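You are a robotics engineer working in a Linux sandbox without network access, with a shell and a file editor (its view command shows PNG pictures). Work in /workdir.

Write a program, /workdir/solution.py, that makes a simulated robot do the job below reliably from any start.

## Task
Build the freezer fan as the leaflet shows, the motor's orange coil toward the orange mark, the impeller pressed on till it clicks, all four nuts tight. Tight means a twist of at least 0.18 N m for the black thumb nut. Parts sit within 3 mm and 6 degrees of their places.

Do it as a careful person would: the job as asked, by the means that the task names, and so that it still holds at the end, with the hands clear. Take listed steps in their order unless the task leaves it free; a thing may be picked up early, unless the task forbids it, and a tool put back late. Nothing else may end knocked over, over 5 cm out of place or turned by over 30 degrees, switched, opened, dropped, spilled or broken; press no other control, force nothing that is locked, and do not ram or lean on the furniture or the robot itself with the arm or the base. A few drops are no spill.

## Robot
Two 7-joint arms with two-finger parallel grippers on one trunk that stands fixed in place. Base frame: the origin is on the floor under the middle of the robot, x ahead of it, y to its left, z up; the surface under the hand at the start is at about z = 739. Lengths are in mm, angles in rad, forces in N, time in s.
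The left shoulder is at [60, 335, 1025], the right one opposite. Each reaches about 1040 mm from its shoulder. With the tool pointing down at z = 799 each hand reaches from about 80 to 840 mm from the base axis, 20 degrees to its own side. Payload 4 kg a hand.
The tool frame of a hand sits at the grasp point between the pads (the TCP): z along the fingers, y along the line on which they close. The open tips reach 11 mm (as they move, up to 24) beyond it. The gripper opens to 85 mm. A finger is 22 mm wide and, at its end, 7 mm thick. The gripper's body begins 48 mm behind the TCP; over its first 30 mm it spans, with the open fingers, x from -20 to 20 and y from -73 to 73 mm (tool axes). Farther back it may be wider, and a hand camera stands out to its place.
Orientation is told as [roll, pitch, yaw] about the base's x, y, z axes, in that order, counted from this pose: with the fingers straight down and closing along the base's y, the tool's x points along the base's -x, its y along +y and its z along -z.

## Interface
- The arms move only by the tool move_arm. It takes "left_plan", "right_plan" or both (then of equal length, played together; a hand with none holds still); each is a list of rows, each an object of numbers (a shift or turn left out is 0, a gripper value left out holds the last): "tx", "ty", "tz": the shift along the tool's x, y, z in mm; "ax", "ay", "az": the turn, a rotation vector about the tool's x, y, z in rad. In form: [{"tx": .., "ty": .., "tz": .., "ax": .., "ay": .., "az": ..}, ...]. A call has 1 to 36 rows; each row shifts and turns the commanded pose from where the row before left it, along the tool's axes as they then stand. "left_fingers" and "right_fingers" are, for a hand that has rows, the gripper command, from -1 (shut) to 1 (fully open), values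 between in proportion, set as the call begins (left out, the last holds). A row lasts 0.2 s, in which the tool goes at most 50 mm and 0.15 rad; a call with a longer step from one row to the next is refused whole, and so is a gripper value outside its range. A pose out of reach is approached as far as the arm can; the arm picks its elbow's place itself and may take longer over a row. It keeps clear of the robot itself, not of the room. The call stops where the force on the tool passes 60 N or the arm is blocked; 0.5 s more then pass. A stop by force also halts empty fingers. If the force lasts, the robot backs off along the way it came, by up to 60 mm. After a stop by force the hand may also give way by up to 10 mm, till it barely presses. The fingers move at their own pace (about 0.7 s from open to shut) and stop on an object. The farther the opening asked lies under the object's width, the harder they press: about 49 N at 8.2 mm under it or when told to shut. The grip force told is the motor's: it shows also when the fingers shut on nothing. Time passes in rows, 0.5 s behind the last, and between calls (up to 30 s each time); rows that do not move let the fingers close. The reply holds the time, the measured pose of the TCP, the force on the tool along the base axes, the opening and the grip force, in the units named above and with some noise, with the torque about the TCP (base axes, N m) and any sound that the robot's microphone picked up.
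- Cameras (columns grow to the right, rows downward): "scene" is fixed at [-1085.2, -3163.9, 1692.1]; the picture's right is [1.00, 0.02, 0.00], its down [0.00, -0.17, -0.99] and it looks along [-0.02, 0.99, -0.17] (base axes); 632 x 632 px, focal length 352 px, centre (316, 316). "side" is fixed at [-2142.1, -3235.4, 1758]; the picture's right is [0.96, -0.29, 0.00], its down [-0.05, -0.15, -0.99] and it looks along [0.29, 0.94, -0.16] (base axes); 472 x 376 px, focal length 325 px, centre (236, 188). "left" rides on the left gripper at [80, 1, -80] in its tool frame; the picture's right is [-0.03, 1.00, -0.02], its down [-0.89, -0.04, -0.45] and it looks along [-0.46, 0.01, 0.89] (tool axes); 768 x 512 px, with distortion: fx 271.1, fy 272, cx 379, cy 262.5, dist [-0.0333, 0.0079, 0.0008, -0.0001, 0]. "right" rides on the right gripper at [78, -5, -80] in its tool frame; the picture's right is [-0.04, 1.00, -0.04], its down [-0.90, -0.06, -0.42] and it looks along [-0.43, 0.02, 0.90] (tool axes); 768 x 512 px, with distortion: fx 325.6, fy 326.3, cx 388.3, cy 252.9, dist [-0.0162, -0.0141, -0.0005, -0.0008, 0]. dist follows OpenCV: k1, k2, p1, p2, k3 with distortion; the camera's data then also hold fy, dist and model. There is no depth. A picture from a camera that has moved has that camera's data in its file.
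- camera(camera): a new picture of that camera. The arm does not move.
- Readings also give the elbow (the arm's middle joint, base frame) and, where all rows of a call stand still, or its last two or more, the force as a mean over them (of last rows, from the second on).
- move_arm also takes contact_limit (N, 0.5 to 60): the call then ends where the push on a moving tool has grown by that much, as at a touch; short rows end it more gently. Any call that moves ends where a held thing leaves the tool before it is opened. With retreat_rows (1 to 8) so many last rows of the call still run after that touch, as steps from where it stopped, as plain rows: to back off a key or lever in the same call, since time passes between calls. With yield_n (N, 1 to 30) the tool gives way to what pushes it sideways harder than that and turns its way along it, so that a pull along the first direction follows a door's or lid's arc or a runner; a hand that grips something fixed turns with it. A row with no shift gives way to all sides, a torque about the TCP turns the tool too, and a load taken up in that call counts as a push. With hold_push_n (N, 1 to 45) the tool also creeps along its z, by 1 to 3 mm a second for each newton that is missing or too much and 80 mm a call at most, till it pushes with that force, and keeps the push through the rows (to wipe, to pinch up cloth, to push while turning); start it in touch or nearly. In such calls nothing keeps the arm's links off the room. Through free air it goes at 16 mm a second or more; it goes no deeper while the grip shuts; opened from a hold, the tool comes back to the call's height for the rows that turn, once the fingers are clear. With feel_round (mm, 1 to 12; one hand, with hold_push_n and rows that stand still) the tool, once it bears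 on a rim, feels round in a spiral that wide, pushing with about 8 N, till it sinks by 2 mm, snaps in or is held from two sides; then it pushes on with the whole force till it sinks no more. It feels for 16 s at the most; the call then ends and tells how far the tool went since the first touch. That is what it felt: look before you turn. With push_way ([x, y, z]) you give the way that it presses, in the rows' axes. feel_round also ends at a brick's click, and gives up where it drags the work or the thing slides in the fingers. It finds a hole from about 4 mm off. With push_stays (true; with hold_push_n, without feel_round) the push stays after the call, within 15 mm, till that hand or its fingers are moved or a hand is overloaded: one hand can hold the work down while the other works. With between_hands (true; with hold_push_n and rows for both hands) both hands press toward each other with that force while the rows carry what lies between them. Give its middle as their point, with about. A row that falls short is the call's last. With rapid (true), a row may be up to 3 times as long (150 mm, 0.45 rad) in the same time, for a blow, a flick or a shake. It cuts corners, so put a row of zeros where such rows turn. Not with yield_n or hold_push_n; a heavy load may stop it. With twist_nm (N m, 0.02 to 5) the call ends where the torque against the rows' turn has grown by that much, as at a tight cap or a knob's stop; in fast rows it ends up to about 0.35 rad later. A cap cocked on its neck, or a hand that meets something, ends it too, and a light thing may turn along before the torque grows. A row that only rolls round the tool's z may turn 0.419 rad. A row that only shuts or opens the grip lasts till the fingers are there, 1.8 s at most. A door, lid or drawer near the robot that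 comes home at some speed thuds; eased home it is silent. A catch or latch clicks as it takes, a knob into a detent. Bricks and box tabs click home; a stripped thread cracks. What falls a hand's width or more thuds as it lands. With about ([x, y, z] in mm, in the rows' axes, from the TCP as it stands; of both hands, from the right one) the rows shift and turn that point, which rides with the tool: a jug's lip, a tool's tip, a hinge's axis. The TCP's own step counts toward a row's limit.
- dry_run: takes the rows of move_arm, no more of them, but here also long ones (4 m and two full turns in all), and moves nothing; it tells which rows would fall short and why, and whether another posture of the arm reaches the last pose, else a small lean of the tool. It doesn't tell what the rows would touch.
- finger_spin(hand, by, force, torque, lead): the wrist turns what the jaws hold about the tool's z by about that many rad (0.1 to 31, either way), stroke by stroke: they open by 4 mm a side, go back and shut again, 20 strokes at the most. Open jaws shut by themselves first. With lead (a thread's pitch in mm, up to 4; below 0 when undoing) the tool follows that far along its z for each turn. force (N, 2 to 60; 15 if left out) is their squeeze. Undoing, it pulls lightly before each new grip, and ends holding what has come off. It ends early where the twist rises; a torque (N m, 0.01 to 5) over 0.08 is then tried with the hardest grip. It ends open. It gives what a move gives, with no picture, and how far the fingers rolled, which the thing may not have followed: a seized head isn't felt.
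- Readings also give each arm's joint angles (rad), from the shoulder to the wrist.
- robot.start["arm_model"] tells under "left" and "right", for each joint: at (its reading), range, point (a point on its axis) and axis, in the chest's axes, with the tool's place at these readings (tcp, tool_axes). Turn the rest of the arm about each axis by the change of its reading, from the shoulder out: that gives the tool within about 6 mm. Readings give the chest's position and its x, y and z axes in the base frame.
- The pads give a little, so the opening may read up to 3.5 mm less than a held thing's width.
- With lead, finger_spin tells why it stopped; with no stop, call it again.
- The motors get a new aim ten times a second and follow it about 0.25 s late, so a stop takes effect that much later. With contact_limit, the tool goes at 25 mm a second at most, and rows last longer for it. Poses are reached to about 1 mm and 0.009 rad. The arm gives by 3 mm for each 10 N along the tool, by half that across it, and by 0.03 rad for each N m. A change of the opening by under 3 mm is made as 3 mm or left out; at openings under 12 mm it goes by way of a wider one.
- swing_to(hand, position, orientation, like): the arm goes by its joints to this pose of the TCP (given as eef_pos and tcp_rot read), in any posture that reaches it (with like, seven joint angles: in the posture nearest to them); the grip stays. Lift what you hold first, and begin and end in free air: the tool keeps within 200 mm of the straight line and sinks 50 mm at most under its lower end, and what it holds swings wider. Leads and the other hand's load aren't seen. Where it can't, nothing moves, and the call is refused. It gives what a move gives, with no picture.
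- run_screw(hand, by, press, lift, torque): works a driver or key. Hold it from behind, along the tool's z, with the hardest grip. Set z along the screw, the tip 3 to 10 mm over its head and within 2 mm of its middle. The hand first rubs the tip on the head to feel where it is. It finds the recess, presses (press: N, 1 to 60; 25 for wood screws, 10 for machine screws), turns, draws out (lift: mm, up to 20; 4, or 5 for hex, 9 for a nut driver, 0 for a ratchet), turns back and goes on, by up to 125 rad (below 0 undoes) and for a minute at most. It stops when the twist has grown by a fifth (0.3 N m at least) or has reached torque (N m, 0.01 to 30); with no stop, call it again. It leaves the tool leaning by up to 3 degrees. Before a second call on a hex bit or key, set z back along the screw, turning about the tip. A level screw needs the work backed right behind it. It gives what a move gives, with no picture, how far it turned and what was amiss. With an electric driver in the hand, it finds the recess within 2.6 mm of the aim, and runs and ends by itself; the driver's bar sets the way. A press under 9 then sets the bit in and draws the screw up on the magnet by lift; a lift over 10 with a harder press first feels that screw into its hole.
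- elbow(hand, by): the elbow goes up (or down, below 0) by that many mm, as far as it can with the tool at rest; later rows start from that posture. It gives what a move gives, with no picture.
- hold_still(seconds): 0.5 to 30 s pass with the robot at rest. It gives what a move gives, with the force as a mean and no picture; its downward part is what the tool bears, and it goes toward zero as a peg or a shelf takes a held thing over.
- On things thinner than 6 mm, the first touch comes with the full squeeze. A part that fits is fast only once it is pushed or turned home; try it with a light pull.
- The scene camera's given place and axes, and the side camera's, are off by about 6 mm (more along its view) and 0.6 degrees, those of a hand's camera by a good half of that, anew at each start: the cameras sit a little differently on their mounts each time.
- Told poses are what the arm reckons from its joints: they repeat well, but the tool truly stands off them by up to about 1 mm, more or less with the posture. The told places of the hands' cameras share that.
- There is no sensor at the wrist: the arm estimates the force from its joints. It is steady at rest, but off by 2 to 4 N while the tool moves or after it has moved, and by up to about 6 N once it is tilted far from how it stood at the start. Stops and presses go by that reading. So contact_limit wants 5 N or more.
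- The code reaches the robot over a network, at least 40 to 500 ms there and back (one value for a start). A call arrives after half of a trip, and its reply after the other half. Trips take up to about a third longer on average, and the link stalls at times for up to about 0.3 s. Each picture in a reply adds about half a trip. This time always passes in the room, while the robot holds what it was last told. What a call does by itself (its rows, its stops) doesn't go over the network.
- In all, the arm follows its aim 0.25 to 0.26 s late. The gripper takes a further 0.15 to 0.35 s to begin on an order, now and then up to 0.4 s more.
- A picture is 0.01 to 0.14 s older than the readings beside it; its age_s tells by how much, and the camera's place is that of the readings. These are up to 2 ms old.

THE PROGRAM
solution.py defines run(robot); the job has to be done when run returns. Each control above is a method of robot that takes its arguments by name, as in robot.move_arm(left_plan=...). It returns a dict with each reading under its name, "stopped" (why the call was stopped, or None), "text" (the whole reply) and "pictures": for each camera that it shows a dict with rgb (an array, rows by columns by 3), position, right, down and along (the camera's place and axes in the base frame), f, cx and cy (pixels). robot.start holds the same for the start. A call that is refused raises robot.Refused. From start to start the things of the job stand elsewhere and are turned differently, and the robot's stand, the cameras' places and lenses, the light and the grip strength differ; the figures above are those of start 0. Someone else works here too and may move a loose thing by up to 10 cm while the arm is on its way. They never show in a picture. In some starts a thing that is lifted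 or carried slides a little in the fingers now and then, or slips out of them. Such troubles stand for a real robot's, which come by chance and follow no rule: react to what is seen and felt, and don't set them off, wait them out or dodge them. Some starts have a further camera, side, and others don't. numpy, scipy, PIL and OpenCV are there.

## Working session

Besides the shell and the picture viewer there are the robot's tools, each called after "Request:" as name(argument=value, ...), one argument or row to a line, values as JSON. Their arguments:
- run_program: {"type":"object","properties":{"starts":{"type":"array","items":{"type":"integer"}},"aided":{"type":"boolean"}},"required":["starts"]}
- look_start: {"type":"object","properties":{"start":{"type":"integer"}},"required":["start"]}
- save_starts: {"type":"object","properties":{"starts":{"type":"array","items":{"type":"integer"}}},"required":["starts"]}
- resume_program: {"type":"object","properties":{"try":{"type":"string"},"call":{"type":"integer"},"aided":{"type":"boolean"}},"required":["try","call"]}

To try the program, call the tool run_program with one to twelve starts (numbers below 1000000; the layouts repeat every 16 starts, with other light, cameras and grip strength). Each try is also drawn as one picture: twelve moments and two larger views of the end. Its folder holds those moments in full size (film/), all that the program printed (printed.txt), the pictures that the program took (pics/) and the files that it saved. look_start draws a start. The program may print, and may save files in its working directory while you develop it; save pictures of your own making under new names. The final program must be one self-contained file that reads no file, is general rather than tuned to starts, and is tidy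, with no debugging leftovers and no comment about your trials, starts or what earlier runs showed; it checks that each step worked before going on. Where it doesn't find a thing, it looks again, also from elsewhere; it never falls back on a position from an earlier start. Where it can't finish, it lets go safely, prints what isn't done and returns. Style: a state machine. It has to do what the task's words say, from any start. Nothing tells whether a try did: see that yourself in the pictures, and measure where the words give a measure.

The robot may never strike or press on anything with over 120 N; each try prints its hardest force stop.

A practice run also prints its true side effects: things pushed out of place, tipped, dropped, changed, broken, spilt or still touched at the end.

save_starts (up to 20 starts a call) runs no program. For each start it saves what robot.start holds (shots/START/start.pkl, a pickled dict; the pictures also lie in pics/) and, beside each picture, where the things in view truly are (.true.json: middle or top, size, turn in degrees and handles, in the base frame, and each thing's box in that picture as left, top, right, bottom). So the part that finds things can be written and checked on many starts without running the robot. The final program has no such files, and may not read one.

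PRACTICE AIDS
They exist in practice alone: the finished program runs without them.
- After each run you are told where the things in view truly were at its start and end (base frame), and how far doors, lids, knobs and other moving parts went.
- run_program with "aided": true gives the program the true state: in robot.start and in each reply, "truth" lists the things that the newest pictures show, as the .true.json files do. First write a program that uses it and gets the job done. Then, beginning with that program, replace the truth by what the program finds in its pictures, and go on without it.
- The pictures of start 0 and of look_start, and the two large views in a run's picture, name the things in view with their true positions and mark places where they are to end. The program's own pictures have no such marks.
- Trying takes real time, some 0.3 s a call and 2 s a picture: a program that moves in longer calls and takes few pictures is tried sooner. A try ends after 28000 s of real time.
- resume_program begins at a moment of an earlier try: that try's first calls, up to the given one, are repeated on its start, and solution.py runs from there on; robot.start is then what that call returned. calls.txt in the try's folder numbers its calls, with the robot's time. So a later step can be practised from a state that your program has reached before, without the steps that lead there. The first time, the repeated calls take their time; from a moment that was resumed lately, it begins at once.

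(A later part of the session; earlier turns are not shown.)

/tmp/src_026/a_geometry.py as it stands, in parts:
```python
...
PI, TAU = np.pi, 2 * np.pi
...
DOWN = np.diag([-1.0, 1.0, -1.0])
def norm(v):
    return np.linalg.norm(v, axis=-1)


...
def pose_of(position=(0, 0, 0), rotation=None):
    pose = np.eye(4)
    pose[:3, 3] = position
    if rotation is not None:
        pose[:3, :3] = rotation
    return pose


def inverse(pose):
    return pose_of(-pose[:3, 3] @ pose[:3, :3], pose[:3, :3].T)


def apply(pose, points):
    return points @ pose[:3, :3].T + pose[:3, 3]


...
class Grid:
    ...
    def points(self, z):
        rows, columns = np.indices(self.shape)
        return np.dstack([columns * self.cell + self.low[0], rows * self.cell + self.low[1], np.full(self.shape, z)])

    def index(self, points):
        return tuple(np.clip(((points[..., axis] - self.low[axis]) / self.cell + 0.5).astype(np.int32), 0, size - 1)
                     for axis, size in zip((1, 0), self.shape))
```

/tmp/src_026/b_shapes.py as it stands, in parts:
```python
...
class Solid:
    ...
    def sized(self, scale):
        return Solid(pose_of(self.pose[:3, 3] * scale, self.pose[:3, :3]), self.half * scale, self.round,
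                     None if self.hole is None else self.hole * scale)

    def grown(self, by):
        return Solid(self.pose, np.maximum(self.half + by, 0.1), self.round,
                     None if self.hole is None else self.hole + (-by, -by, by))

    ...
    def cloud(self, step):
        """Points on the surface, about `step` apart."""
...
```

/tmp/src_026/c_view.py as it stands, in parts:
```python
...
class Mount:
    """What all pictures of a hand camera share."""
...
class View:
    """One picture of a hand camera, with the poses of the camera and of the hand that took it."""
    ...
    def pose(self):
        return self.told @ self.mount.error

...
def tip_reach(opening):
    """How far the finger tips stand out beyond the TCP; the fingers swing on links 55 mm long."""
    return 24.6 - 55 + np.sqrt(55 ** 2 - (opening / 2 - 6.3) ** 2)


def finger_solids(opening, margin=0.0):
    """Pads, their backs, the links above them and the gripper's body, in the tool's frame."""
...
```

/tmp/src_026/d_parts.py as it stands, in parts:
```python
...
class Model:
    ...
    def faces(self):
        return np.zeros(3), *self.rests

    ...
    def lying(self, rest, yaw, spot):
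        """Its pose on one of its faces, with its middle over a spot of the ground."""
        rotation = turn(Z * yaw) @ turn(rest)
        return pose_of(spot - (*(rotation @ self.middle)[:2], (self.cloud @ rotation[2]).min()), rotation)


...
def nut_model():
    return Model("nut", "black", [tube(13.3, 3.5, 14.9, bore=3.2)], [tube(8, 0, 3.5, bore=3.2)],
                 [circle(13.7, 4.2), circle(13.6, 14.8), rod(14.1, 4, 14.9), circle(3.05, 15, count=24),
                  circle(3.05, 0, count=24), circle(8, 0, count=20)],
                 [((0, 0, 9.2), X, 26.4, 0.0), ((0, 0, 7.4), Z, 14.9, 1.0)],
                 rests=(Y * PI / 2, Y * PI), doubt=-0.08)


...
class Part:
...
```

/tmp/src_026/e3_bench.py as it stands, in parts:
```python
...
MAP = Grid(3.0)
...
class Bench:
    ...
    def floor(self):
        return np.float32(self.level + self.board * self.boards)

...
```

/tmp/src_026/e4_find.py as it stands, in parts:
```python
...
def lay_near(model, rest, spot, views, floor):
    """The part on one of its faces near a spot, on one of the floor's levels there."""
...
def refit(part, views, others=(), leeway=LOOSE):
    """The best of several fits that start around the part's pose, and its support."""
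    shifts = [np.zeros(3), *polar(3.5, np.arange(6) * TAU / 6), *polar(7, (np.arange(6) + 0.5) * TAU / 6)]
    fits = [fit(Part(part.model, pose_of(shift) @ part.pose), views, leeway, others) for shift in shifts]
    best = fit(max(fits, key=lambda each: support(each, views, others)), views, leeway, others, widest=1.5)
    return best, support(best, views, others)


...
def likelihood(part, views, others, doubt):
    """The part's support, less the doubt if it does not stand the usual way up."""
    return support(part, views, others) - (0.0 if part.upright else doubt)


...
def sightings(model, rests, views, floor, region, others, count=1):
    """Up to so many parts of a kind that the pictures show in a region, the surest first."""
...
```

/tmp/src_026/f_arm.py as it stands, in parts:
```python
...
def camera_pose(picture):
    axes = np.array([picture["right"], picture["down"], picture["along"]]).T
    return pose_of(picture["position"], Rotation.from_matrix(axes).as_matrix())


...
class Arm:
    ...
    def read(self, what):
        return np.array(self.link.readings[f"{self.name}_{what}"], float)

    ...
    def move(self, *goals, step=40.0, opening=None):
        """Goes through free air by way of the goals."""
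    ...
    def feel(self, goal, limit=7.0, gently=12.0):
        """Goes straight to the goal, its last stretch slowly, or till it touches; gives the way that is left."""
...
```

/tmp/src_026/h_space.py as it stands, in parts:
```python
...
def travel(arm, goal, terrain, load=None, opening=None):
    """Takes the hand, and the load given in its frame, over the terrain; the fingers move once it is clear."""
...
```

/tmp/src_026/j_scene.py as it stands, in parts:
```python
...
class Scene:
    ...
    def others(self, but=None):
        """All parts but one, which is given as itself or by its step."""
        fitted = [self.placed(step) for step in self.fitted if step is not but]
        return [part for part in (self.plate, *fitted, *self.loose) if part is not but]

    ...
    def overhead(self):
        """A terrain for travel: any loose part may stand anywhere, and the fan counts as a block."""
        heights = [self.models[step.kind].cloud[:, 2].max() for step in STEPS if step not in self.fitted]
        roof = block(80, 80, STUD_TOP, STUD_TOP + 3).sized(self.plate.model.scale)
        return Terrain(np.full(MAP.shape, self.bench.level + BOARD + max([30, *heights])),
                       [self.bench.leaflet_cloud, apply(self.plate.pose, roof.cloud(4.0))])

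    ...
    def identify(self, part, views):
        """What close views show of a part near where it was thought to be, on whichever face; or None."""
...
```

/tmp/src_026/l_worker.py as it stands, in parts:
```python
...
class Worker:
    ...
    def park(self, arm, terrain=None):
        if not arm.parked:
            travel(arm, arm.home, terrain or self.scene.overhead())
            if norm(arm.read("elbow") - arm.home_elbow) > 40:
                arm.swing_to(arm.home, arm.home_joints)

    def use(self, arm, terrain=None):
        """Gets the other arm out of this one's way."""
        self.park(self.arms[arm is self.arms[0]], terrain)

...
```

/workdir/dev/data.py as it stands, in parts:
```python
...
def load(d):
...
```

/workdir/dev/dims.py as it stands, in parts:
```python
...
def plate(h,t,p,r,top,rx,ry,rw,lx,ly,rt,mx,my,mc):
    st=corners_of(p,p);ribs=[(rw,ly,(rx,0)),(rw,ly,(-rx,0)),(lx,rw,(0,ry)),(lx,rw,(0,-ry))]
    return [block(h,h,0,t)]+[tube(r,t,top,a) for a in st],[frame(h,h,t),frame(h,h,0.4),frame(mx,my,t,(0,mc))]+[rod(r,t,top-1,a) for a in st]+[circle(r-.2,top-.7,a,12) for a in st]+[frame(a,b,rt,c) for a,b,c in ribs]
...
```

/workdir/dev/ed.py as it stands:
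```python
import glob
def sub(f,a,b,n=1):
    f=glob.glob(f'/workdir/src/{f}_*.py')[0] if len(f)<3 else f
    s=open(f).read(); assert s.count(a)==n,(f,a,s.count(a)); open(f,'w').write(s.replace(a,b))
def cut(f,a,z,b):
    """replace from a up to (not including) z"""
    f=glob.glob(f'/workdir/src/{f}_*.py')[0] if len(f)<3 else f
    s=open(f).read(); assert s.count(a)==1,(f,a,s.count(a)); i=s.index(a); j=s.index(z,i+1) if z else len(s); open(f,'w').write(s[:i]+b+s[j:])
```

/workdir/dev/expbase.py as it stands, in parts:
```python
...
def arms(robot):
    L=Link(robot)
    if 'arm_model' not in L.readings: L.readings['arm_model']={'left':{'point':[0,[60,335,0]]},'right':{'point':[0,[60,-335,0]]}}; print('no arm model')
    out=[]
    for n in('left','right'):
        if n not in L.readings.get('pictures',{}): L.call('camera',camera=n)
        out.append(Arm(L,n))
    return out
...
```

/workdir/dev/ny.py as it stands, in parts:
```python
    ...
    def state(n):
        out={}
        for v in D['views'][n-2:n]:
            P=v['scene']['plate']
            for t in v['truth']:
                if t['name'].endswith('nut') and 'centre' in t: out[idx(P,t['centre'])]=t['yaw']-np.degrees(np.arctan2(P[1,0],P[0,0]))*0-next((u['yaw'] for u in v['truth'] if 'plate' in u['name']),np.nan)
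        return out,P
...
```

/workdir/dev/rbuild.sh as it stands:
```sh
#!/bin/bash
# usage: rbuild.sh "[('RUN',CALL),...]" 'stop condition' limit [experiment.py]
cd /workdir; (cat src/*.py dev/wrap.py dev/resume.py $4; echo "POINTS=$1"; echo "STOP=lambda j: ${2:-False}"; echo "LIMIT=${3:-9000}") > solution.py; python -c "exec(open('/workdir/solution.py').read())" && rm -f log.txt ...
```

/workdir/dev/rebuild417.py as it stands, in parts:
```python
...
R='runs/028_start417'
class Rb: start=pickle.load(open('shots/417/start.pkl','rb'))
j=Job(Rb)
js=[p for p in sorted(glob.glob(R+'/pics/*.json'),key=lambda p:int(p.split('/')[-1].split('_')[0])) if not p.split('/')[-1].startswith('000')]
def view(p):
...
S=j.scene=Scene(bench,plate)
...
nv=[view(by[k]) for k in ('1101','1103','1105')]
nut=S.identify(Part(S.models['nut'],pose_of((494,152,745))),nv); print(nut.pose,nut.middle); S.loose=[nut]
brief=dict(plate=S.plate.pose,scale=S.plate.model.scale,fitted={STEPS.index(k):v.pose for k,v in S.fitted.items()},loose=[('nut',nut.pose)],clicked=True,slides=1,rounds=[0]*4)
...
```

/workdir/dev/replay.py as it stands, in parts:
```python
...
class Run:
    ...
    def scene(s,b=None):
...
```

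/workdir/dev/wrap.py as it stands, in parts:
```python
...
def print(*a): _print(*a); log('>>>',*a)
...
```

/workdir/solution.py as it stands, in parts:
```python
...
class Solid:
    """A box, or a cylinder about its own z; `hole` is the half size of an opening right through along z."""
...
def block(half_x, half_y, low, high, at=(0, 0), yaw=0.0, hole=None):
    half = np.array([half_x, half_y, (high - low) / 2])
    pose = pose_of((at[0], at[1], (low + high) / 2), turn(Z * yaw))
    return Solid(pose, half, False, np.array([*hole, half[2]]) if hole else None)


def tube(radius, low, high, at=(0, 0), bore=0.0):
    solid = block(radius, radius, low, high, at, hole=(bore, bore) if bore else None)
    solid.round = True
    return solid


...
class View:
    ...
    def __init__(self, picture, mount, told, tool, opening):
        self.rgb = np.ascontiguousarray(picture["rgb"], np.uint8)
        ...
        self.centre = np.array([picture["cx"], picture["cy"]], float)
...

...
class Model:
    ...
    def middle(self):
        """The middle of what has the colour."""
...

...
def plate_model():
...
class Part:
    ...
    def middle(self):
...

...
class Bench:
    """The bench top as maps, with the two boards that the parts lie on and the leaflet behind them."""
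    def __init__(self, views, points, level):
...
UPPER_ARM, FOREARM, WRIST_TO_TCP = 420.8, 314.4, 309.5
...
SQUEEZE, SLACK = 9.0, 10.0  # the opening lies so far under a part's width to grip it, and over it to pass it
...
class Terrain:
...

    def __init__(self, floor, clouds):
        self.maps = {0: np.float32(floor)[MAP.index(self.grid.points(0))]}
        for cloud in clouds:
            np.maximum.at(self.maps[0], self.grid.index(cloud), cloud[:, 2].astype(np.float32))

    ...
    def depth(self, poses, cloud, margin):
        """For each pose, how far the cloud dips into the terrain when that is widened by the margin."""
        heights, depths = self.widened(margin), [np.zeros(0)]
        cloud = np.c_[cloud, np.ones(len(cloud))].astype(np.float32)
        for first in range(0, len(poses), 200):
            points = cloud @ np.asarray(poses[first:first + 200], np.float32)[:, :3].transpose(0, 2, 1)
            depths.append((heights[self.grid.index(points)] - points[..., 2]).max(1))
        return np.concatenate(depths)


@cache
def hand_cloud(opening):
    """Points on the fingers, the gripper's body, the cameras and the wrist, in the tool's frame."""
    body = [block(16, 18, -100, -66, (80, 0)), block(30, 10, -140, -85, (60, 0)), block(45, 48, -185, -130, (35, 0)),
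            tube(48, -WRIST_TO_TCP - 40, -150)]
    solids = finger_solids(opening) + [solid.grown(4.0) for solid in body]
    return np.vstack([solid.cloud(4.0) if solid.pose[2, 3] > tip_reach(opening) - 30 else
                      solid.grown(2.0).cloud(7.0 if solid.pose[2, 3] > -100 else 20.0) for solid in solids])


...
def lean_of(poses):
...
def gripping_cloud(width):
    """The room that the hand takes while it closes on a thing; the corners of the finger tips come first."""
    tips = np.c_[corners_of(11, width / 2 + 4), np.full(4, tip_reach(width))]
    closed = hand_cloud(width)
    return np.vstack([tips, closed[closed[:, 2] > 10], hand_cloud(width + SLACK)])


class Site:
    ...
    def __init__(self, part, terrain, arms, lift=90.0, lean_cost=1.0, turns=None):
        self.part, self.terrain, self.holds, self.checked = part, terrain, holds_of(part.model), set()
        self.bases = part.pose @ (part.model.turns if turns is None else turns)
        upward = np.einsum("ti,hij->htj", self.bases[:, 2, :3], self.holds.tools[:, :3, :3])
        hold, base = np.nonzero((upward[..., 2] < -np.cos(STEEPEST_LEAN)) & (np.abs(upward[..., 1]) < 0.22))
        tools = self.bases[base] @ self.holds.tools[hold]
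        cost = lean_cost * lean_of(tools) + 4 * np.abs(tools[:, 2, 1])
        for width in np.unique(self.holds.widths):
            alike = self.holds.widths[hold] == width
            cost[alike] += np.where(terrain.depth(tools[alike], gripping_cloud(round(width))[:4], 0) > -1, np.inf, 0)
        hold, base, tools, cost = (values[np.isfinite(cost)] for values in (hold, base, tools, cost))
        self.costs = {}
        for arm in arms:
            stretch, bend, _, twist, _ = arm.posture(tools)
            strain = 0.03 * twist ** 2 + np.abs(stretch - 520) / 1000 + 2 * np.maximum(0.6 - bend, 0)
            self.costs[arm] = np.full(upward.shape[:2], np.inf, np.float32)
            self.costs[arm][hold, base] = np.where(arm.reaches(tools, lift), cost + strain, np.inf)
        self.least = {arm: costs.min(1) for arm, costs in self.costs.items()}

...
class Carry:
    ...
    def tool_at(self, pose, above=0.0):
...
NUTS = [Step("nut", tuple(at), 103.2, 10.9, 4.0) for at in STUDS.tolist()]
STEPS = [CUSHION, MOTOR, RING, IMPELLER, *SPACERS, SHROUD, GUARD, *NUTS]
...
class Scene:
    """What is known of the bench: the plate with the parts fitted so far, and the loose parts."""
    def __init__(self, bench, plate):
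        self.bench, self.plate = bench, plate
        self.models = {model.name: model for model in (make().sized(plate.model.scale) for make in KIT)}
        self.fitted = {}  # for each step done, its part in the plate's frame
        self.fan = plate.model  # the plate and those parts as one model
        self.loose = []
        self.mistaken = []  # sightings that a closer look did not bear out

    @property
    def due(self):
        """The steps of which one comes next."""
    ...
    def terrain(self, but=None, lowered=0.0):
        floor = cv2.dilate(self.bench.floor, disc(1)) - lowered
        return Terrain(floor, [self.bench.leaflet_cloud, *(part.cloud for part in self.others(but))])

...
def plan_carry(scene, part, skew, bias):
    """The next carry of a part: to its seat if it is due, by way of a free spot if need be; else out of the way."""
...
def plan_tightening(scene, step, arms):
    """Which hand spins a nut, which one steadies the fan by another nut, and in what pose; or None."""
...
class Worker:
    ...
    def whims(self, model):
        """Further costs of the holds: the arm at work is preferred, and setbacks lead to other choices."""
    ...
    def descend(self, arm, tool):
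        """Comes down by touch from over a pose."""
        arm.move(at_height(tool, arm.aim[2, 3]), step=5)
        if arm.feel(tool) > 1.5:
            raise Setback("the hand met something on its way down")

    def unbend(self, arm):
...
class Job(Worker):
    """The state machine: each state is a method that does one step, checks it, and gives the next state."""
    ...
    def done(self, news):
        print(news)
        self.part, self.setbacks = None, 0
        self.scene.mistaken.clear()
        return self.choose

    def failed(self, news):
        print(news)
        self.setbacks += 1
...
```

```bash
cd /workdir && grep -n "def lay_near" -A22 src/e4_find.py | cut -d- -f2-; grep -n "def likelihood" -A8 src/*.py | cut -d- -f3-; python - <<'E'
s=open('dev/rebuild417.py').read()
s=s.replace("nut=S.identify(Part(S.models['nut'],pose_of((494,152,745))),nv);","""m=S.models['nut']; fl=S.floor(); spot=np.array([494,152,fl[MAP.index(np.array([494,152,0.]))]]); print(spot)
for g in [lay_near(m,r,spot,nv,fl) for r in m.faces]+[Part(m,m.lying(m.faces[1],y,spot)) for y in np.arange(0,TAU,0.5)]:
    p,sc=refit(g,nv,S.others()); print(p.middle,p.pose[:3,2],round(sc,2),round(likelihood(p,nv,S.others(),m.doubt),2))
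    if sc>globals().get('top',(0,))[0]: top=sc,p
nut=S.identify(top[1],nv);""")
open('dev/rebuild417.py','w').write(s)
E
python dev/rebuild417.py | tail -34
```

```text
64:def lay_near(model, rest, spot, views, floor):
    """The part on one of its faces near a spot, on one of the floor's levels there."""
    step, count = 2 + model.radius / 80, int(3 + model.radius / 14)
    across = np.arange(-count, count + 1) * step
    under = floor[MAP.index(spot + polar(0.6 * model.radius, np.arange(8) * TAU / 8))] - spot[2]
    yaws = np.arange(0, model.sector(rest), 1.8 * step / model.radius)
    parts = [Part(model, model.lying(rest, yaw, spot)) for yaw in yaws]
    return best_match(parts, list(itertools.product(across, across, np.unique(np.round([0, *under])))), views)


def refit(part, views, others=(), leeway=LOOSE):
    """The best of several fits that start around the part's pose, and its support."""
    shifts = [np.zeros(3), *polar(3.5, np.arange(6) * TAU / 6), *polar(7, (np.arange(6) + 0.5) * TAU / 6)]
    fits = [fit(Part(part.model, pose_of(shift) @ part.pose), views, leeway, others) for shift in shifts]
    best = fit(max(fits, key=lambda each: support(each, views, others)), views, leeway, others, widest=1.5)
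    return best, support(best, views, others)


def levelled(part, views, others):
    """The part set level, unless the pictures clearly show that it is tilted."""
    axis = part.pose[:3, 2] * np.sign(part.pose[2, 2])
    level = fit(part.turned(swing(axis, Z)), views, LEVEL, others, widest=1.5)
    return level if part.upright and support(level, views, others) > support(part, views, others) - 0.04 else part
src/e4_find.py:123:def likelihood(part, views, others, doubt):
    """The part's support, less the doubt if it does not stand the usual way up."""
    return support(part, views, others) - (0.0 if part.upright else doubt)


def overlap(part, other):
    """Whether two parts would be in each other's way."""
    if norm(part.middle - other.middle) > part.model.radius + other.model.radius:
        return False
 [ -0.     0.     1.   730.18]
 [  0.     0.     0.     1.  ]] -116.93472948877462 0.9674631536793941
track True [566.19 -27.57 730.84]
6.301827603055216 [ 592.21 -108.26  839.39]
5.282408291398696 [539.74  53.22 838.58]
5.944682999492187 [485.15 -54.17 839.04]
[494.   152.   739.18]
[496.08 151.76 748.07] [-0.15  0.07  0.99] 0.28 0.28
[498.09 155.58 752.66] [-0.89 -0.45 -0.05] 0.37 0.45
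[494.91 152.07 750.63] [ 0.01 -0.06 -1.  ] 0.27 0.35
[493.11 145.92 752.62] [ 0.88  0.46 -0.14] 0.26 0.34
[493.08 148.04 745.51] [0.86 0.42 0.28] 0.22 0.3
[494.59 154.79 754.65] [0.64 0.76 0.04] 0.19 0.27
[494.29 152.71 756.45] [-0.44  0.9   0.04] 0.37 0.45
[495.69 150.32 751.84] [-0.5   0.87  0.02] 0.38 0.46
[494.98 151.76 753.69] [-0.56  0.81  0.13] 0.35 0.43
[487.75 150.96 752.16] [-0.97  0.2  -0.16] 0.19 0.27
[496.24 154.55 751.52] [-0.85 -0.42  0.32] 0.31 0.39
[498.46 153.84 746.8 ] [-0.57 -0.8   0.16] 0.21 0.29
[495.58 150.48 752.16] [ 0.49 -0.87 -0.01] 0.55 0.63
[495.54 150.53 752.25] [ 0.49 -0.87 -0.01] 0.55 0.63
[495.54 150.54 752.25] [ 0.49 -0.87 -0.01] 0.55 0.63
[492.54 156.27 751.55] [ 0.97 -0.23  0.12] 0.24 0.32
[[  0.01   0.87   0.49 491.15]
 [  0.01   0.49  -0.87 158.28]
 [ -1.     0.01  -0.01 752.32]
 [  0.     0.     0.     1.  ]] [495.54 150.54 752.25]
right 4.451321029663086 [500.28 141.73 769.24] [-0.24  0.45 -0.86] 0.9327099323272705
0 -4.2 13 [ -34.2    -6.19 -107.09] [535.39  65.32 844.11]
10 0.8 13 [-39.27  -6.31 -98.47] [535.39  65.32 844.11]
20 5.8 13 [-44.35  -6.44 -89.86] [535.39  65.32 844.11]
30 10.9 13 [-49.42  -6.57 -81.24] [535.39  65.32 844.11]
40 16.1 13 [-54.49  -6.69 -72.62] [535.39  65.32 844.11]
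3378 [array([-1.29]), array([15.73]), array([15.73])]
```

```bash
cd /workdir && dev/rbuild.sh "[('028_start417',602)]" 'j.setbacks>0' 3000; sed -n 1,63p src/e4_find.py; sed -n 86,166p src/e4_find.py
```

```text
built
# ----------------------------------------------------------------------------------- finding parts

CONTRASTS = {"white": 0.2, "black": 0.22, "green": 0.12, "orange": 0.4, "grey": 0.15, "wiry": 0.12}
SEEN = 0.42  # the support from which a part counts as being there


def best_views(views, point, count=6):
    """The views that show a point largest and most from above."""
    showing = [view for view in views if view.shows(point)]
    return sorted(showing, key=lambda view: norm(view.eye - point) ** 3 / (view.eye - point)[2] ** 2)[:count]


def topside(part):
    """Points under the coloured surface that is seen from above."""
    probes = apply(part.pose, part.model.probes)
    cover = part.crossed(part.middle + (0.01, 0.01, 2000), probes, part.model.painted)
    return probes[cover < np.percentile(cover, 3) + 2]


def background(values, known, reach):
    """The median around each cell; unknown cells count as high and low in turn, which leaves it unbiased."""
    levels = np.where(known, np.clip(128 + 60 * (values - (usual := np.median(values[known]))), 0, 255),
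                      255 * (np.indices(values.shape).sum(0) % 2))
    return usual + (cv2.medianBlur(np.uint8(levels), 2 * reach + 1) - 127.5) / 60


def hunches(model, rest, views, floor, region):
    """Spots of the floor where something of the model's size and colour stands out, the clearest first."""
    face = topside(Part(model, model.lying(rest, 0.0, np.zeros(3))))
    size = norm(face[:, :2]).max() / MAP.cell
    total, weights = np.zeros((2, *MAP.shape), np.float32)
    for view in views:
        tint, weight = laid_flat(view, view.tint(model.colour), floor + face[:, 2].mean())
        total += weight * np.clip(tint - background(tint, weight > 0, int(2 * size) + 5), 0, 0.7)
        weights += weight
    reach = int(size) + 4
    ring_of = np.rint(norm(np.indices((2 * reach + 1,) * 2).T - reach)).astype(int)
    rings = np.rint(norm(face[:, :2]) / MAP.cell).astype(int)
    shares = np.bincount(rings, minlength=2 * reach) / len(rings)
    kernel = blur(shares[ring_of] / np.bincount(ring_of.ravel())[ring_of], 1.0)
    match = cv2.filter2D(region * total / (weights + 0.15), -1, kernel - 0.7 * kernel.mean())
    peaks = (match > 0.03) & (match >= cv2.dilate(match, disc(2 + size / 4)))
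    return MAP.points(floor)[peaks][np.argsort(-match[peaks])]


def best_match(parts, shifts, views):
    """Of a part in several turns about the vertical, each shifted in several ways, the one whose edges match best."""
    above = parts[0].middle + (0.01, 0.01, 2000)
    open_rows = np.flatnonzero(parts[0].crossed(above, parts[0].outline(above, 1.2)[0]) < 12)
    chosen = np.random.default_rng(0).permutation(open_rows)[:140]
    score, shifts = np.zeros((len(parts), len(shifts))), np.float32(shifts)
    for view in views:
        points, along = np.concatenate([np.array(part.outline(view.eye))[:, chosen] for part in parts], 1)
        pixels, gains = view.project(points), view.gains(points)
        u, v = unit(np.einsum("nij,nj->ni", gains, along)).T
        wanted = np.float32(np.c_[v * v - u * u, -2 * u * v] * view.shows(points)[:, None])
        grain = sample(view.grain, np.float32(pixels[:, None]) + shifts @ np.float32(gains.transpose(0, 2, 1)))
        likeness = grain[..., 0] * wanted[:, :1] + grain[..., 1] * wanted[:, 1:]
        score += likeness.reshape(len(parts), len(chosen), -1).sum(1)
    best, shift = np.unravel_index(np.argmax(score), score.shape)
    return Part(parts[0].model, pose_of(shifts[shift]) @ parts[best].pose)


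    return level if part.upright and support(level, views, others) > support(part, views, others) - 0.04 else part


def in_hand(load, view, others):
    """The load, in the tool's frame, as the picture shows it between the pads: it may have slid or swung there."""
    pinch = view.tool @ pose_of(Z * (tip_reach(view.opening) - 5))

    def tried(x, z, swung, leeway):
        start = pinch @ nudge((x, 0, z, 0, swung, 0)) @ inverse(pinch) @ view.tool @ load.pose
        part = fit(Part(load.model, start), [view], leeway, others, pinch)
        sideways = norm((part.cloud - apply(view.tool, load.cloud))[:, :2]).mean()
        return support(part, [view], others) - 0.015 * min(sideways, 5), part

    slips = itertools.product((-4, 0, 4), (-4, 0, 4, 8), (-0.15, 0, 0.15))
    score, kept = tried(0, 0, 0, HELD)
    rival, slipped = max((tried(*slip, SLIPPED) for slip in slips), key=lambda pair: pair[0])
    apart = norm(view.project(kept.outline(view.eye)[0]) - view.project(slipped.outline(view.eye)[0]))
    clearly = rival > score + 0.08 and apart[slipped.visible(view, others)].mean() > 2
    stirred = rival > score - 0.04 and norm(kept.middle - apply(view.tool, load.middle)) > 1.7
    return (slipped if clearly or stirred else kept).moved(inverse(view.tool))


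def contrast(part, views, others=()):
    """By how much the part has more of its colour than what lies around it, in units of the least that is usual."""
    probes, gaps = topside(part), []
    for view in views:
        hidden = part.crossed(view.eye, probes, part.model.plain)
        hidden += sum(other.crossed(view.eye, probes) for other in others)
        inside = probes[view.shows(probes) & (hidden < 3)]
        around = part.middle + polar(part.model.radius + 5, np.arange(24) * TAU / 24) @ view.pose[:3, :3].T
        if len(inside) > 3 and (shown := view.shows(around)).sum() > 5:
            tint = view.tint(part.model.colour)
            own, usual = (sample(tint, view.project(points)[None]) for points in (inside, around[shown]))
            gaps.append(own.mean() - np.median(usual))
    return float(np.median(gaps)) / CONTRASTS[part.model.colour] if gaps else 0.0


def likelihood(part, views, others, doubt):
    """The part's support, less the doubt if it does not stand the usual way up."""
    return support(part, views, others) - (0.0 if part.upright else doubt)


def overlap(part, other):
    """Whether two parts would be in each other's way."""
    if norm(part.middle - other.middle) > part.model.radius + other.model.radius:
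        return False
    return (other.model.distance(apply(inverse(other.pose), part.cloud[::5])) < 0.1).mean() > 0.12 or \
        (part.model.distance(apply(inverse(part.pose), other.cloud[::5])) < -2.5).sum() > 3


def caught(part, views, others, level):
    """A part that left the fingers at its pose, where it has come to rest under there, perhaps askew; or None."""
    chance, across, found = np.random.default_rng(0), np.arange(-15, 16, 3.0), [(0.0, None)]
    shifts = list(itertools.product(across, across, (-3, 0, 3)))
    for drop in np.linspace(0, part.foot - level, 40):
        guess = part.moved(pose_of(-Z * drop))
        for size in chance.choice((0.05, 0.2, 0.35)) * np.array([1, 0.4, 0.2]):
            guess = best_match([guess, *map(guess.turned, chance.normal(0, size, (30, 3)))], shifts, views)
        guess = fit(fit(guess, views, LOOSE, others), views, LOOSE, others)
        if not any(overlap(guess, other) for other in others):
            found.append((support(guess, views, others), guess))
    score, best = max(found, key=lambda pair: pair[0])
    return best if score > SEEN else None


def sightings(model, rests, views, floor, region, others, count=1):
    """Up to so many parts of a kind that the pictures show in a region, the surest first."""
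    found = []
    for rest in rests:
        for spot in hunches(model, rest, views, floor, region)[:3 + 2 * count]:
            if near := best_views(views, spot):
                part = fit(lay_near(model, rest, spot, near, floor), near, RESTING, others)
                score = likelihood(part, near, others, abs(model.doubt))
                found.append((score * min(1.0, contrast(part, near, others)), part))
    kept = []
    for score, part in sorted(found, key=lambda pair: -pair[0]):
        if score > 0.33 and len(kept) < count and not any(overlap(part, other) for other in [*others, *kept]):
            kept.append(part)
    return kept
```

Request:
resume_program(
  try="028_start417",
  call=602,
)

```text
start 417: the program ran to its end; ended at 1477 s after 21 calls; force stops 0; side effects: none; picture: runs/030_start417/film.png
truly, at the start (base frame, mm): fan base plate middle [643.0, -44.0, 786.0], turned -117.0 degrees; motor cushion middle [560.0, 314.0, 747.0], turned 125.0 degrees; fan motor middle [436.0, 205.0, 773.0], turned 106.0 degrees; drip ring middle [417.0, 364.0, 745.0], turned 111.0 degrees; fan shroud middle [648.0, 163.0, 758.0], turned 26.0 degrees; fan guard middle [663.0, -275.0, 748.0], turned 172.0 degrees; fan spacer middle [549.0, 160.0, 765.0], turned 37.0 degrees; fan spacer middle [775.0, 145.0, 755.0], turned 153.0 degrees; fan spacer middle [651.0, 269.0, 765.0], turned -134.0 degrees; fan spacer middle [506.0, 124.0, 765.0], turned -159.0 degrees; fan impeller middle [506.0, -239.0, 754.0], turned -154.0 degrees; black thumb nut middle [540.0, -361.0, 748.0], turned -160.0 degrees; black thumb nut middle [476.0, -450.0, 748.0], turned -177.0 degrees; black thumb nut middle [564.0, -424.0, 748.0], turned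 65.0 degrees; black thumb nut middle [648.0, -445.0, 748.0], turned 168.0 degrees; fan motor board middle [574.0, 246.0, 736.0], turned -84.0 degrees
truly, at the end (base frame, mm): fan base plate middle [565.0, -28.0, 786.0], turned -117.0 degrees; fan motor middle [559.0, -24.0, 774.0], turned -116.0 degrees; drip ring middle [567.0, -28.0, 783.0], turned 101.0 degrees; fan shroud middle [566.0, -28.0, 804.0], turned -27.0 degrees; fan guard middle [566.0, -28.0, 830.0], turned 153.0 degrees; fan spacer middle [486.0, -54.0, 762.0], turned -52.0 degrees; fan spacer middle [592.0, -108.0, 762.0], turned 96.0 degrees; fan spacer middle [539.0, 53.0, 762.0], turned -137.0 degrees; fan impeller middle [566.0, -28.0, 803.0], turned -150.0 degrees; black thumb nut middle [592.0, -108.0, 837.0], turned -121.0 degrees; black thumb nut middle [485.0, -54.0, 837.0], turned -131.0 degrees; black thumb nut middle [539.0, 53.0, 837.0], turned 124.0 degrees; black thumb nut middle [494.0, 152.0, 753.0], turned -151.0 degrees; cleaning cupboard first door middle [120.0, 516.0, 945.0], turned to 0.0 degrees (shut 0.0, open 95.0); fan guard board middle [580.0, -329.0, 736.0], turned -93.0 degrees; fan motor board middle [574.0, 246.0, 736.0], turned -84.0 degrees
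truly, parts that move: cleaning cupboard first door turns from 0 (shut) to 95 (open) degrees: 0 at the start, 0 to 0 on the way, 0 at the end
pick: the hand met something on its way down
Not done: 1 x nut not fitted, 4 x nut not tight
```

```bash
cd /workdir && cp /tmp/final_026.py solution.py; grep -A8 "== plan\|== pick" runs/029_start417/log.txt | cut -c1-260 | head -30
```

```text
grep: runs/029_start417/log.txt: No such file or directory
```

```bash
cd /workdir && grep -A9 "== inspect\|== pick" runs/030_start417/log.txt | cut -c1-230 | head -24; cat > /tmp/c.py <<'E'
import glob,pickle,re
exec(''.join(open(f).read() for f in sorted(glob.glob('src/*.py'))))
np.set_printoptions(precision=1,suppress=True)
l=[l for l in open('runs/030_start417/log.txt') if 'contact_limit' in l][0]
p,r=[eval(x) for x in re.findall(r'\[[-0-9., ]+\]',l.split('}')[1])[:2]]
tool=pose_of(p,Rotation.from_euler('xyz',r).as_matrix()@DOWN)
m=nut_model().sized(0.967); nut=Part(m,pose_of((539.4,53,837-7.2)))
pts=apply(inverse(tool),nut.cloud); i=norm(pts[:,:2]).argmin(); print(pts[i],norm(pts[i,:2]))
E
python /tmp/c.py
```

```text
[602 p0] == inspect  sim 1412.5 real 1294 cpu 1 mem 103
[603 p0]    1418.8 r move_a {'plan': 27} [289.9, -315.7, 1060.2] [-0.002, 0.0, -3.053] F [-0.2, -1.4, 0.3] Mz -0.09 w 85.2 0.1  (4.8s)
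[604 p0]    1421.8 l move_a {'plan': 12, 'fingers': 1.0} [474.8, 146.4, 821.2] [0.0, -0.002, 3.129] F [0.4, 2.3, 3.2] Mz 0.14 w 85.2 0.0  (2.8s)
[606 p1]    1426.2 l move_a {'plan': 17, 'fingers': 1.0} [484.1, 135.0, 822.0] [0.213, -0.059, -1.611] F [-0.1, 0.9, 0.6] Mz 0.16 w 85.2 0.0  (3.1s)
[608 p2]    1433.7 l move_a {'plan': 33, 'fingers': 1.0} [485.7, 175.5, 820.1] [-0.218, -0.022, 1.168] F [-1.1, 1.9, 1.2] Mz -0.04 w 85.2 0.1  (5.8s)
[609 p3]  identify: nut [491.  158.2 752.5] y-145.3 t90.0 moved 0.3 s=0.57  (1.3s)
[609 p3] == plan  sim 1433.7 real 1315 cpu 3 mem 174
[609 p3]  plan_carry: left cost 4.40 seat True w25.5 load [-4.    0.   21.22] lean [29.96 59.91] to [646.7  -1.3 830.8] y3.1 t0.1 (0.3s)
[609 p3] == pick  sim 1433.7 real 1316 cpu 4 mem 207
[610 p3]    1437.0 l move_a {'plan': 2} [485.6, 176.0, 837.5] [-0.218, -0.022, 1.169] F [-1.2, 0.7, 1.0] Mz 0.0 w 85.2 0.1  (2.3s)
[611 p3]    1445.7 l move_a {'plan': 36, 'fingers': -0.16} [498.8, 143.9, 858.0] [-0.01, 0.522, -1.054] F [-2.2, 4.2, 3.5] Mz 0.02 w 35.6 0.0  (6.3s)
[612 p3]    1447.0 l move_a {'plan': 3, 'fingers': -0.16} [499.1, 144.1, 802.3] [-0.012, 0.522, -1.056] F [-1.5, 4.1, 3.0] Mz 0.1 w 35.6 0.0  (1.0s)
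[614 p4]    1448.3 l move_a {'plan': 2} [499.1, 145.1, 802.2] [-0.01, 0.522, -1.056] F [-1.4, 3.9, 2.7] Mz 0.07 w 35.6 0.0  (0.9s)
[615 p4]    1449.7 l move_a {'plan': 11, 'contact_limit': 7.0} [499.0, 144.4, 798.2] [-0.01, 0.517, -1.056] F [-2.0, 3.7, 4.0] Mz 0.15 w 35.6 0.1 stopped in row 4 (left hand): TOUCH (3.5s)
[615 p4] >>> pick: the hand met something on its way down
[615 p4] == recover  sim 1449.7 real 1331 cpu 4 mem 208
[616 p4]    1451.0 l move_a {'plan': 3} [498.7, 145.0, 879.0] [-0.01, 0.517, -1.056] F [-0.3, 2.9, 3.0] Mz 0.09 w 35.6 0.0  (2.9s)
[617 p4]    1454.4 l move_a {'plan': 10, 'fingers': 1.0} [571.0, -34.1, 888.8] [-0.004, 0.005, -1.424] F [-0.3, 0.8, 2.7] Mz -0.03 w 85.2 0.0  (2.5s)
[-52.6  -8.9 -82.8] 53.37854842067381
```

```bash
cd /workdir && cat > dev/x_body.py <<'E'

def experiment(j):
    S=j.scene; arm=j.arms[0]; j.use(arm)
    nut=Part(S.models['nut'],pose_of((539.4,53,837-7.2)))
    R=Rotation.from_euler('xyz',[0,0.85,-1.056]).as_matrix()@DOWN
    rim=nut.cloud[(nut.cloud@R[:,0]).argmax()]
    def at(x,y,z): return pose_of(rim-R@np.array([x,y,z]),R)
    travel(arm,at(-75,0,-50),S.overhead(),opening=36)
    for y,z in [(0,-55),(0,-65),(0,-75),(0,-83),(0,-92),(0,-102),(0,-115),(0,-130),(0,-148),(25,-88),(-25,-88),(-45,-88)]:
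        arm.move(at(-68,y,z),step=10)
        left=arm.feel(at(-15,y,z),limit=6,gently=60)
        pts=apply(inverse(arm.pose),nut.cloud); i=norm(pts[:,:2]).argmin()
        print(y,z,'rim',apply(inverse(arm.pose),rim).round(1),'nearest',pts[i].round(1),'F',arm.read('ft_force'))
        arm.move(at(-68,y,z),step=10)
    j.park(arm)
E
dev/rbuild.sh "[('028_start417',602)]" 'j.setbacks>0' 3000 dev/x_body.py
```

```text
built
```

Request:
resume_program(
  try="028_start417",
  call=602,
)

```text
start 417: the program ran to its end; ended at 1511 s after 39 calls; force stops 0; side effects: none; picture: runs/031_start417/film.png
truly, at the start (base frame, mm): fan base plate middle [643.0, -44.0, 786.0], turned -117.0 degrees; motor cushion middle [560.0, 314.0, 747.0], turned 125.0 degrees; fan motor middle [436.0, 205.0, 773.0], turned 106.0 degrees; drip ring middle [417.0, 364.0, 745.0], turned 111.0 degrees; fan shroud middle [648.0, 163.0, 758.0], turned 26.0 degrees; fan guard middle [663.0, -275.0, 748.0], turned 172.0 degrees; fan spacer middle [549.0, 160.0, 765.0], turned 37.0 degrees; fan spacer middle [775.0, 145.0, 755.0], turned 153.0 degrees; fan spacer middle [651.0, 269.0, 765.0], turned -134.0 degrees; fan spacer middle [506.0, 124.0, 765.0], turned -159.0 degrees; fan impeller middle [506.0, -239.0, 754.0], turned -154.0 degrees; black thumb nut middle [540.0, -361.0, 748.0], turned -160.0 degrees; black thumb nut middle [476.0, -450.0, 748.0], turned -177.0 degrees; black thumb nut middle [564.0, -424.0, 748.0], turned 65.0 degrees; black thumb nut middle [648.0, -445.0, 748.0], turned 168.0 degrees; fan motor board middle [574.0, 246.0, 736.0], turned -84.0 degrees
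truly, at the end (base frame, mm): fan base plate middle [564.0, -26.0, 786.0], turned -115.0 degrees; fan shroud middle [565.0, -27.0, 804.0], turned -25.0 degrees; fan guard middle [564.0, -27.0, 830.0], turned 155.0 degrees; fan spacer middle [485.0, -55.0, 762.0], turned -50.0 degrees; black thumb nut middle [494.0, 152.0, 753.0], turned -151.0 degrees; cleaning cupboard first door middle [120.0, 516.0, 945.0], turned to 0.0 degrees (shut 0.0, open 95.0); fan guard board middle [580.0, -329.0, 736.0], turned -93.0 degrees; fan motor board middle [574.0, 246.0, 736.0], turned -84.0 degrees
truly, parts that move: cleaning cupboard first door turns from 0 (shut) to 95 (open) degrees: 0 at the start, 0 to 0 on the way, 0 at the end
0 -55 rim [-14.3   0.2 -54.9] nearest [-14.3   0.2 -54.9] F [-3.5  5.8  6.3]
0 -65 rim [-16.6  -0.2 -63.9] nearest [-16.6  -0.2 -63.9] F [-3.5  6.1  6.5]
0 -75 rim [-46.1   0.1 -75.1] nearest [-46.1   0.1 -75.1] F [-2.6  5.   4.3]
0 -83 rim [-52.4  -0.4 -81.8] nearest [-52.4  -0.4 -81.8] F [-2.7  4.1  5.2]
0 -92 rim [-53.7   0.7 -92.8] nearest [-53.7   0.7 -92.8] F [-3.6  4.7  5.2]
0 -102 rim [ -54.2   -1.3 -102. ] nearest [ -54.2   -1.3 -102. ] F [-1.6  4.1  5. ]
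0 -115 rim [ -53.9    0.6 -114.8] nearest [ -53.9    0.6 -114.8] F [-1.5  4.1  4.8]
0 -130 rim [ -38.     0.3 -129.7] nearest [ -38.     0.3 -129.7] F [-1.9  2.5  3.9]
0 -148 rim [ -37.4    0.9 -147.4] nearest [ -37.4    0.9 -147.4] F [-2.6  4.7  6.3]
25 -88 rim [-51.6  25.  -89. ] nearest [-52.5  19.4 -89.9] F [-3.   3.4  5.1]
-25 -88 rim [-39.1 -27.6 -87.7] nearest [-40.6 -20.4 -89.4] F [-1.2  6.7  5.2]
-45 -88 rim [-13.2 -43.8 -88.3] nearest [-18.5 -31.7 -94.3] F [-2.   4.9  5.3]
```

```bash
cd /workdir && cp /tmp/final_026.py solution.py && python - <<'E'
exec(open('dev/ed.py').read())
sub('h','''    def __init__(self, floor, clouds):
        self.maps =''','''    def __init__(self, floor, clouds, blocked=()):
        self.blocked = blocked
        self.maps =''')
sub('h','''        return np.concatenate(depths)

''','''        return np.concatenate(depths)

    def warnings(self, poses):
        """For each pose, to how many of those it is alike that the hand could not get to."""
        return sum(np.exp(-norm((poses - pose)[:, :3, 3] / 40) ** 2 - norm((poses - pose)[:, :3, 2] / 0.35) ** 2)
                   for pose in self.blocked)

''')
sub('h','def hand_cloud(opening):','def hand_cloud(opening, coarse=20.0):')
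sub('h','''            tube(48, -WRIST_TO_TCP - 40, -150)]''','''            block(12, 15, -120, -79, (-39, 0)), tube(48, -WRIST_TO_TCP - 40, -150)]''')
sub('h','> -100 else 20.0)','> -100 else coarse)')
sub('i','hand_cloud(width + SLACK)])','hand_cloud(width + SLACK, 8.0)])')
sub('i','+ 4 * np.abs(tools[:, 2, 1])','+ 4 * np.abs(tools[:, 2, 1]) + 2 * terrain.warnings(tools)')
sub('j','''did not bear out
''','''did not bear out
        self.blocked = []  # poses that the hand could not come down to
''')
sub('j','for part in self.others(but))])','for part in self.others(but))], self.blocked)')
sub('l','''        if arm.feel(tool) > 1.5:
''','''        if arm.feel(tool) > 1.5:
            self.scene.blocked.append(tool)
''')
sub('m','''        self.scene.mistaken.clear()
        return self.choose

    def failed''','''        self.scene.mistaken.clear()
        self.scene.blocked.clear()
        return self.choose

    def failed''')
E
cat > dev/t_plans.py <<'E'
import glob,pickle,sys,time
exec(''.join(open(f).read() for f in sorted(glob.glob(sys.argv[1]+'/*.py'))))
S0=pickle.load(open('shots/0/start.pkl','rb'))
class Rb: start=S0
def job(D,b):
    j=Job(Rb)
    for arm,a in zip(j.arms,D['arms']): vars(arm).update({k:v for k,v in a.items() if k!='mount'}); arm.aim=arm.home
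    bench=Bench.__new__(Bench); vars(bench).update(D['bench']); bench.leaflet=Solid(**bench.leaflet); vars(bench).setdefault('board',9.0)
    S=j.scene=Scene(bench,Part(plate_model().sized(b['scale']),b['plate']))
    return j
def fill(j,b):
    S=j.scene; S.plate=Part(S.plate.model,b['plate']); S.loose=[Part(S.models[k],p) for k,p in b['loose']]; S.fitted={}
    for k,p in b['fitted'].items(): S.fitted[STEPS[k]]=Part(S.models[STEPS[k].kind],p)
if __name__=='__main__':
  for r in sorted(glob.glob('runs/025_*'))+['runs/028_start417']:
    D=pickle.load(open(r+'/state.pkl','rb')); j=job(D,D['states'][0][1]); seen=set()
    for n,b in D['states'][::-1]:
        if len(b['fitted']) in seen: continue
        seen.add(len(b['fitted'])); fill(j,b); S=j.scene; t=time.time()
        if not S.due:
            for st in NUTS:
                h=plan_tightening(S,st,j.arms); print(r[-3:],'tight',h and (h[0].name,round(np.degrees(lean_of(h[2])))))
            continue
        p=next((p for p in S.loose if p.model.name==S.due[0].kind),None)
        if not p: continue
        c=plan_carry(S,p,0,j.whims(p.model))
        print(r[-3:],len(b['fitted']),p.model.name,c and (c.arm.name,round(float(c.cost),2),c.to_seat,c.load.middle.round().tolist(),np.degrees([lean_of(c.tool_at(c.origin)),lean_of(c.tool_at(c.target))]).round().tolist()),flush=True)
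E
(time python dev/t_plans.py /tmp/src_026 > /tmp/p_old.txt) 2>&1 | grep real & (time python dev/t_plans.py src > /tmp/p_new.txt) 2>&1 | tail -5; wait; wc -l /tmp/p_*.txt; diff /tmp/p_old.txt /tmp/p_new.txt | grep '^[<>]' | cut -c1-120 | head -50
```

```text
real	4m46.370s

real	5m16.557s
user	5m11.882s
sys	0m2.709s
  181 /tmp/p_new.txt
  181 /tmp/p_old.txt
  362 total
< 417 13 nut ('right', 4.85, True, [0.0, 0.0, 20.0], [30.0, 60.0])
> 417 13 nut ('left', 0.83, False, [0.0, 0.0, 16.0], [1.0, 0.0])
```

```bash
cd /workdir && cat > dev/t_rim.py <<'E'
import json,sys
__name__='x'; exec(open('dev/t_plans.py').read())
np.set_printoptions(precision=2,suppress=True,linewidth=200)
Rb.start=pickle.load(open('shots/417/start.pkl','rb')); R='runs/028_start417'
D=pickle.load(open(R+'/state.pkl','rb')); b=D['states'][0][1]; j=job(D,b); fill(j,b); S=j.scene; true=S.loose.pop()
for a,d in zip(j.arms,D['arms']): a.mount=Mount(d['mount'])
js=[p for p in sorted(glob.glob(R+'/pics/*.json'),key=lambda p:int(p.split('/')[-1].split('_')[0]))]
def view(p):
    d=json.load(open(p)); d['rgb']=cv2.imread(p[:-5]+'.png')[...,::-1]; arm=j.arms['right' in p.split('/')[-1]]
    c=camera_pose(d); return View(d,arm.mount,c,c@inverse(arm.camera),85.0)
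num=[int(p.split('/')[-1].split('_')[0]) for p in js]; m=true.model
def say(p): return p and f'{np.degrees(np.arccos(np.clip(p.pose[:3,2]@true.pose[:3,2],-1,1))):.0f}deg {norm(p.middle-true.middle):.1f}mm'
for k in (575,670,691,712,773,794,816,876,898,919,977,994,1014,1072,1090,1107):
    i=num.index(k); vs=[view(p) for p in js[i-3:i]]; t=time.time()
    a=S.identify(Part(m,pose_of((494,152,740))),vs); t=time.time()-t
    s=sightings(m,m.faces,vs,S.floor(),S.bench.top&(norm(MAP.points(750)-true.middle)<60),S.others())
    print(k,'cold',say(a),'| sighting',s and say(s[0]),'-> ',s and say(S.identify(s[0],vs)),round(t,1))
E
python dev/t_rim.py src; grep -n "def sector" -A5 src/*.py | cut -d- -f3-; grep -n "def turned" -A4 src/*.py | cut -d- -f3-
```

```text
575 cold 1deg 0.2mm | sighting 1deg 0.2mm ->  1deg 0.2mm 1.5
670 cold 1deg 0.2mm | sighting 1deg 0.1mm ->  1deg 0.2mm 1.6
691 cold 1deg 0.4mm | sighting 1deg 0.3mm ->  1deg 0.4mm 1.5
712 cold 0deg 0.5mm | sighting 0deg 0.5mm ->  0deg 0.5mm 1.5
773 cold 1deg 0.3mm | sighting 1deg 0.3mm ->  1deg 0.3mm 1.4
794 cold 0deg 0.6mm | sighting 0deg 0.5mm ->  0deg 0.6mm 1.5
816 cold 1deg 0.4mm | sighting 1deg 0.4mm ->  1deg 0.4mm 1.4
876 cold 1deg 0.3mm | sighting 1deg 0.2mm ->  1deg 0.3mm 1.4
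898 cold 1deg 0.5mm | sighting 1deg 0.4mm ->  1deg 0.5mm 1.6
919 cold 1deg 0.2mm | sighting 1deg 0.2mm ->  1deg 0.2mm 1.6
977 cold 1deg 0.2mm | sighting 1deg 0.2mm ->  1deg 0.2mm 1.6
994 cold None | sighting 1deg 0.1mm ->  1deg 0.1mm 1.3
1014 cold None | sighting 0deg 0.2mm ->  0deg 0.2mm 1.5
1072 cold 0deg 0.2mm | sighting 1deg 0.2mm ->  0deg 0.2mm 1.5
1090 cold None | sighting 0deg 0.3mm ->  0deg 0.3mm 1.4
1107 cold None | sighting 0deg 0.0mm ->  0deg 0.0mm 1.4
src/d_parts.py:74:    def sector(self, rest):
        """The turn about the vertical after which it lies alike on that face."""
        return TAU / self.fold if abs(turn(rest)[2, 2]) > 0.9 else TAU / (1 + self.two_sided)

    def lying(self, rest, yaw, spot):
        """Its pose on one of its faces, with its middle over a spot of the ground."""
src/d_parts.py:209:    def turned(self, rotvec):
        """The part, turned about its middle."""
        return self.moved(pose_of(self.middle, turn(rotvec)) @ pose_of(-self.middle))

    def crossed(self, eye, points, solids=None):
```

```bash
cd /workdir && dev/rbuild.sh "[('028_start417',602)]" 'not j.scene.due or j.setbacks>6' 4000
```

```text
built
```

Request:
resume_program(
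  try="028_start417",
  call=602,
)

```text
start 417: the program ran to its end; ended at 1552 s after 54 calls; force stops 0; side effects: none; picture: runs/032_start417/film.png
truly, at the start (base frame, mm): fan base plate middle [643.0, -44.0, 786.0], turned -117.0 degrees; motor cushion middle [560.0, 314.0, 747.0], turned 125.0 degrees; fan motor middle [436.0, 205.0, 773.0], turned 106.0 degrees; drip ring middle [417.0, 364.0, 745.0], turned 111.0 degrees; fan shroud middle [648.0, 163.0, 758.0], turned 26.0 degrees; fan guard middle [663.0, -275.0, 748.0], turned 172.0 degrees; fan spacer middle [549.0, 160.0, 765.0], turned 37.0 degrees; fan spacer middle [775.0, 145.0, 755.0], turned 153.0 degrees; fan spacer middle [651.0, 269.0, 765.0], turned -134.0 degrees; fan spacer middle [506.0, 124.0, 765.0], turned -159.0 degrees; fan impeller middle [506.0, -239.0, 754.0], turned -154.0 degrees; black thumb nut middle [540.0, -361.0, 748.0], turned -160.0 degrees; black thumb nut middle [476.0, -450.0, 748.0], turned -177.0 degrees; black thumb nut middle [564.0, -424.0, 748.0], turned 65.0 degrees; black thumb nut middle [648.0, -445.0, 748.0], turned 168.0 degrees; fan motor board middle [574.0, 246.0, 736.0], turned -84.0 degrees
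truly, at the end (base frame, mm): fan base plate middle [566.0, -27.0, 786.0], turned -117.0 degrees; motor cushion middle [566.0, -28.0, 744.0], turned 64.0 degrees; fan motor middle [559.0, -24.0, 774.0], turned -116.0 degrees; fan shroud middle [567.0, -28.0, 804.0], turned -27.0 degrees; fan guard middle [566.0, -28.0, 830.0], turned 153.0 degrees; fan spacer middle [486.0, -54.0, 762.0], turned -52.0 degrees; fan spacer middle [593.0, -107.0, 762.0], turned 96.0 degrees; fan spacer middle [539.0, 53.0, 762.0], turned -137.0 degrees; fan spacer middle [646.0, -1.0, 762.0], turned -142.0 degrees; fan impeller middle [567.0, -28.0, 803.0], turned -150.0 degrees; black thumb nut middle [592.0, -108.0, 837.0], turned -121.0 degrees; black thumb nut middle [539.0, 53.0, 837.0], turned 124.0 degrees; black thumb nut middle [646.0, -1.0, 837.0], turned -116.0 degrees; cleaning cupboard first door middle [120.0, 516.0, 945.0], turned to 0.0 degrees (shut 0.0, open 95.0); fan guard board middle [580.0, -329.0, 736.0], turned -93.0 degrees; fan motor board middle [574.0, 246.0, 736.0], turned -84.0 degrees
truly, parts that move: cleaning cupboard first door turns from 0 (shut) to 95 (open) degrees: 0 at the start, 0 to 0 on the way, 0 at the end
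nut fitted
Not done: 4 x nut not tight
```

```bash
cd /workdir && cat > dev/x_blind.py <<'E'

@cache
def hand_cloud(opening, coarse=20.0):
    body = [block(16, 18, -100, -66, (80, 0)), block(30, 10, -140, -85, (60, 0)), block(45, 48, -185, -130, (35, 0)),
            tube(48, -WRIST_TO_TCP - 40, -150)]
    solids = finger_solids(opening) + [solid.grown(4.0) for solid in body]
    return np.vstack([solid.cloud(4.0) if solid.pose[2, 3] > tip_reach(opening) - 30 else
                      solid.grown(2.0).cloud(7.0 if solid.pose[2, 3] > -100 else 20.0) for solid in solids])
E
dev/rbuild.sh "[('028_start417',602)]" 'not j.scene.due or j.setbacks>8' 4000 dev/x_blind.py
```

```text
built
```

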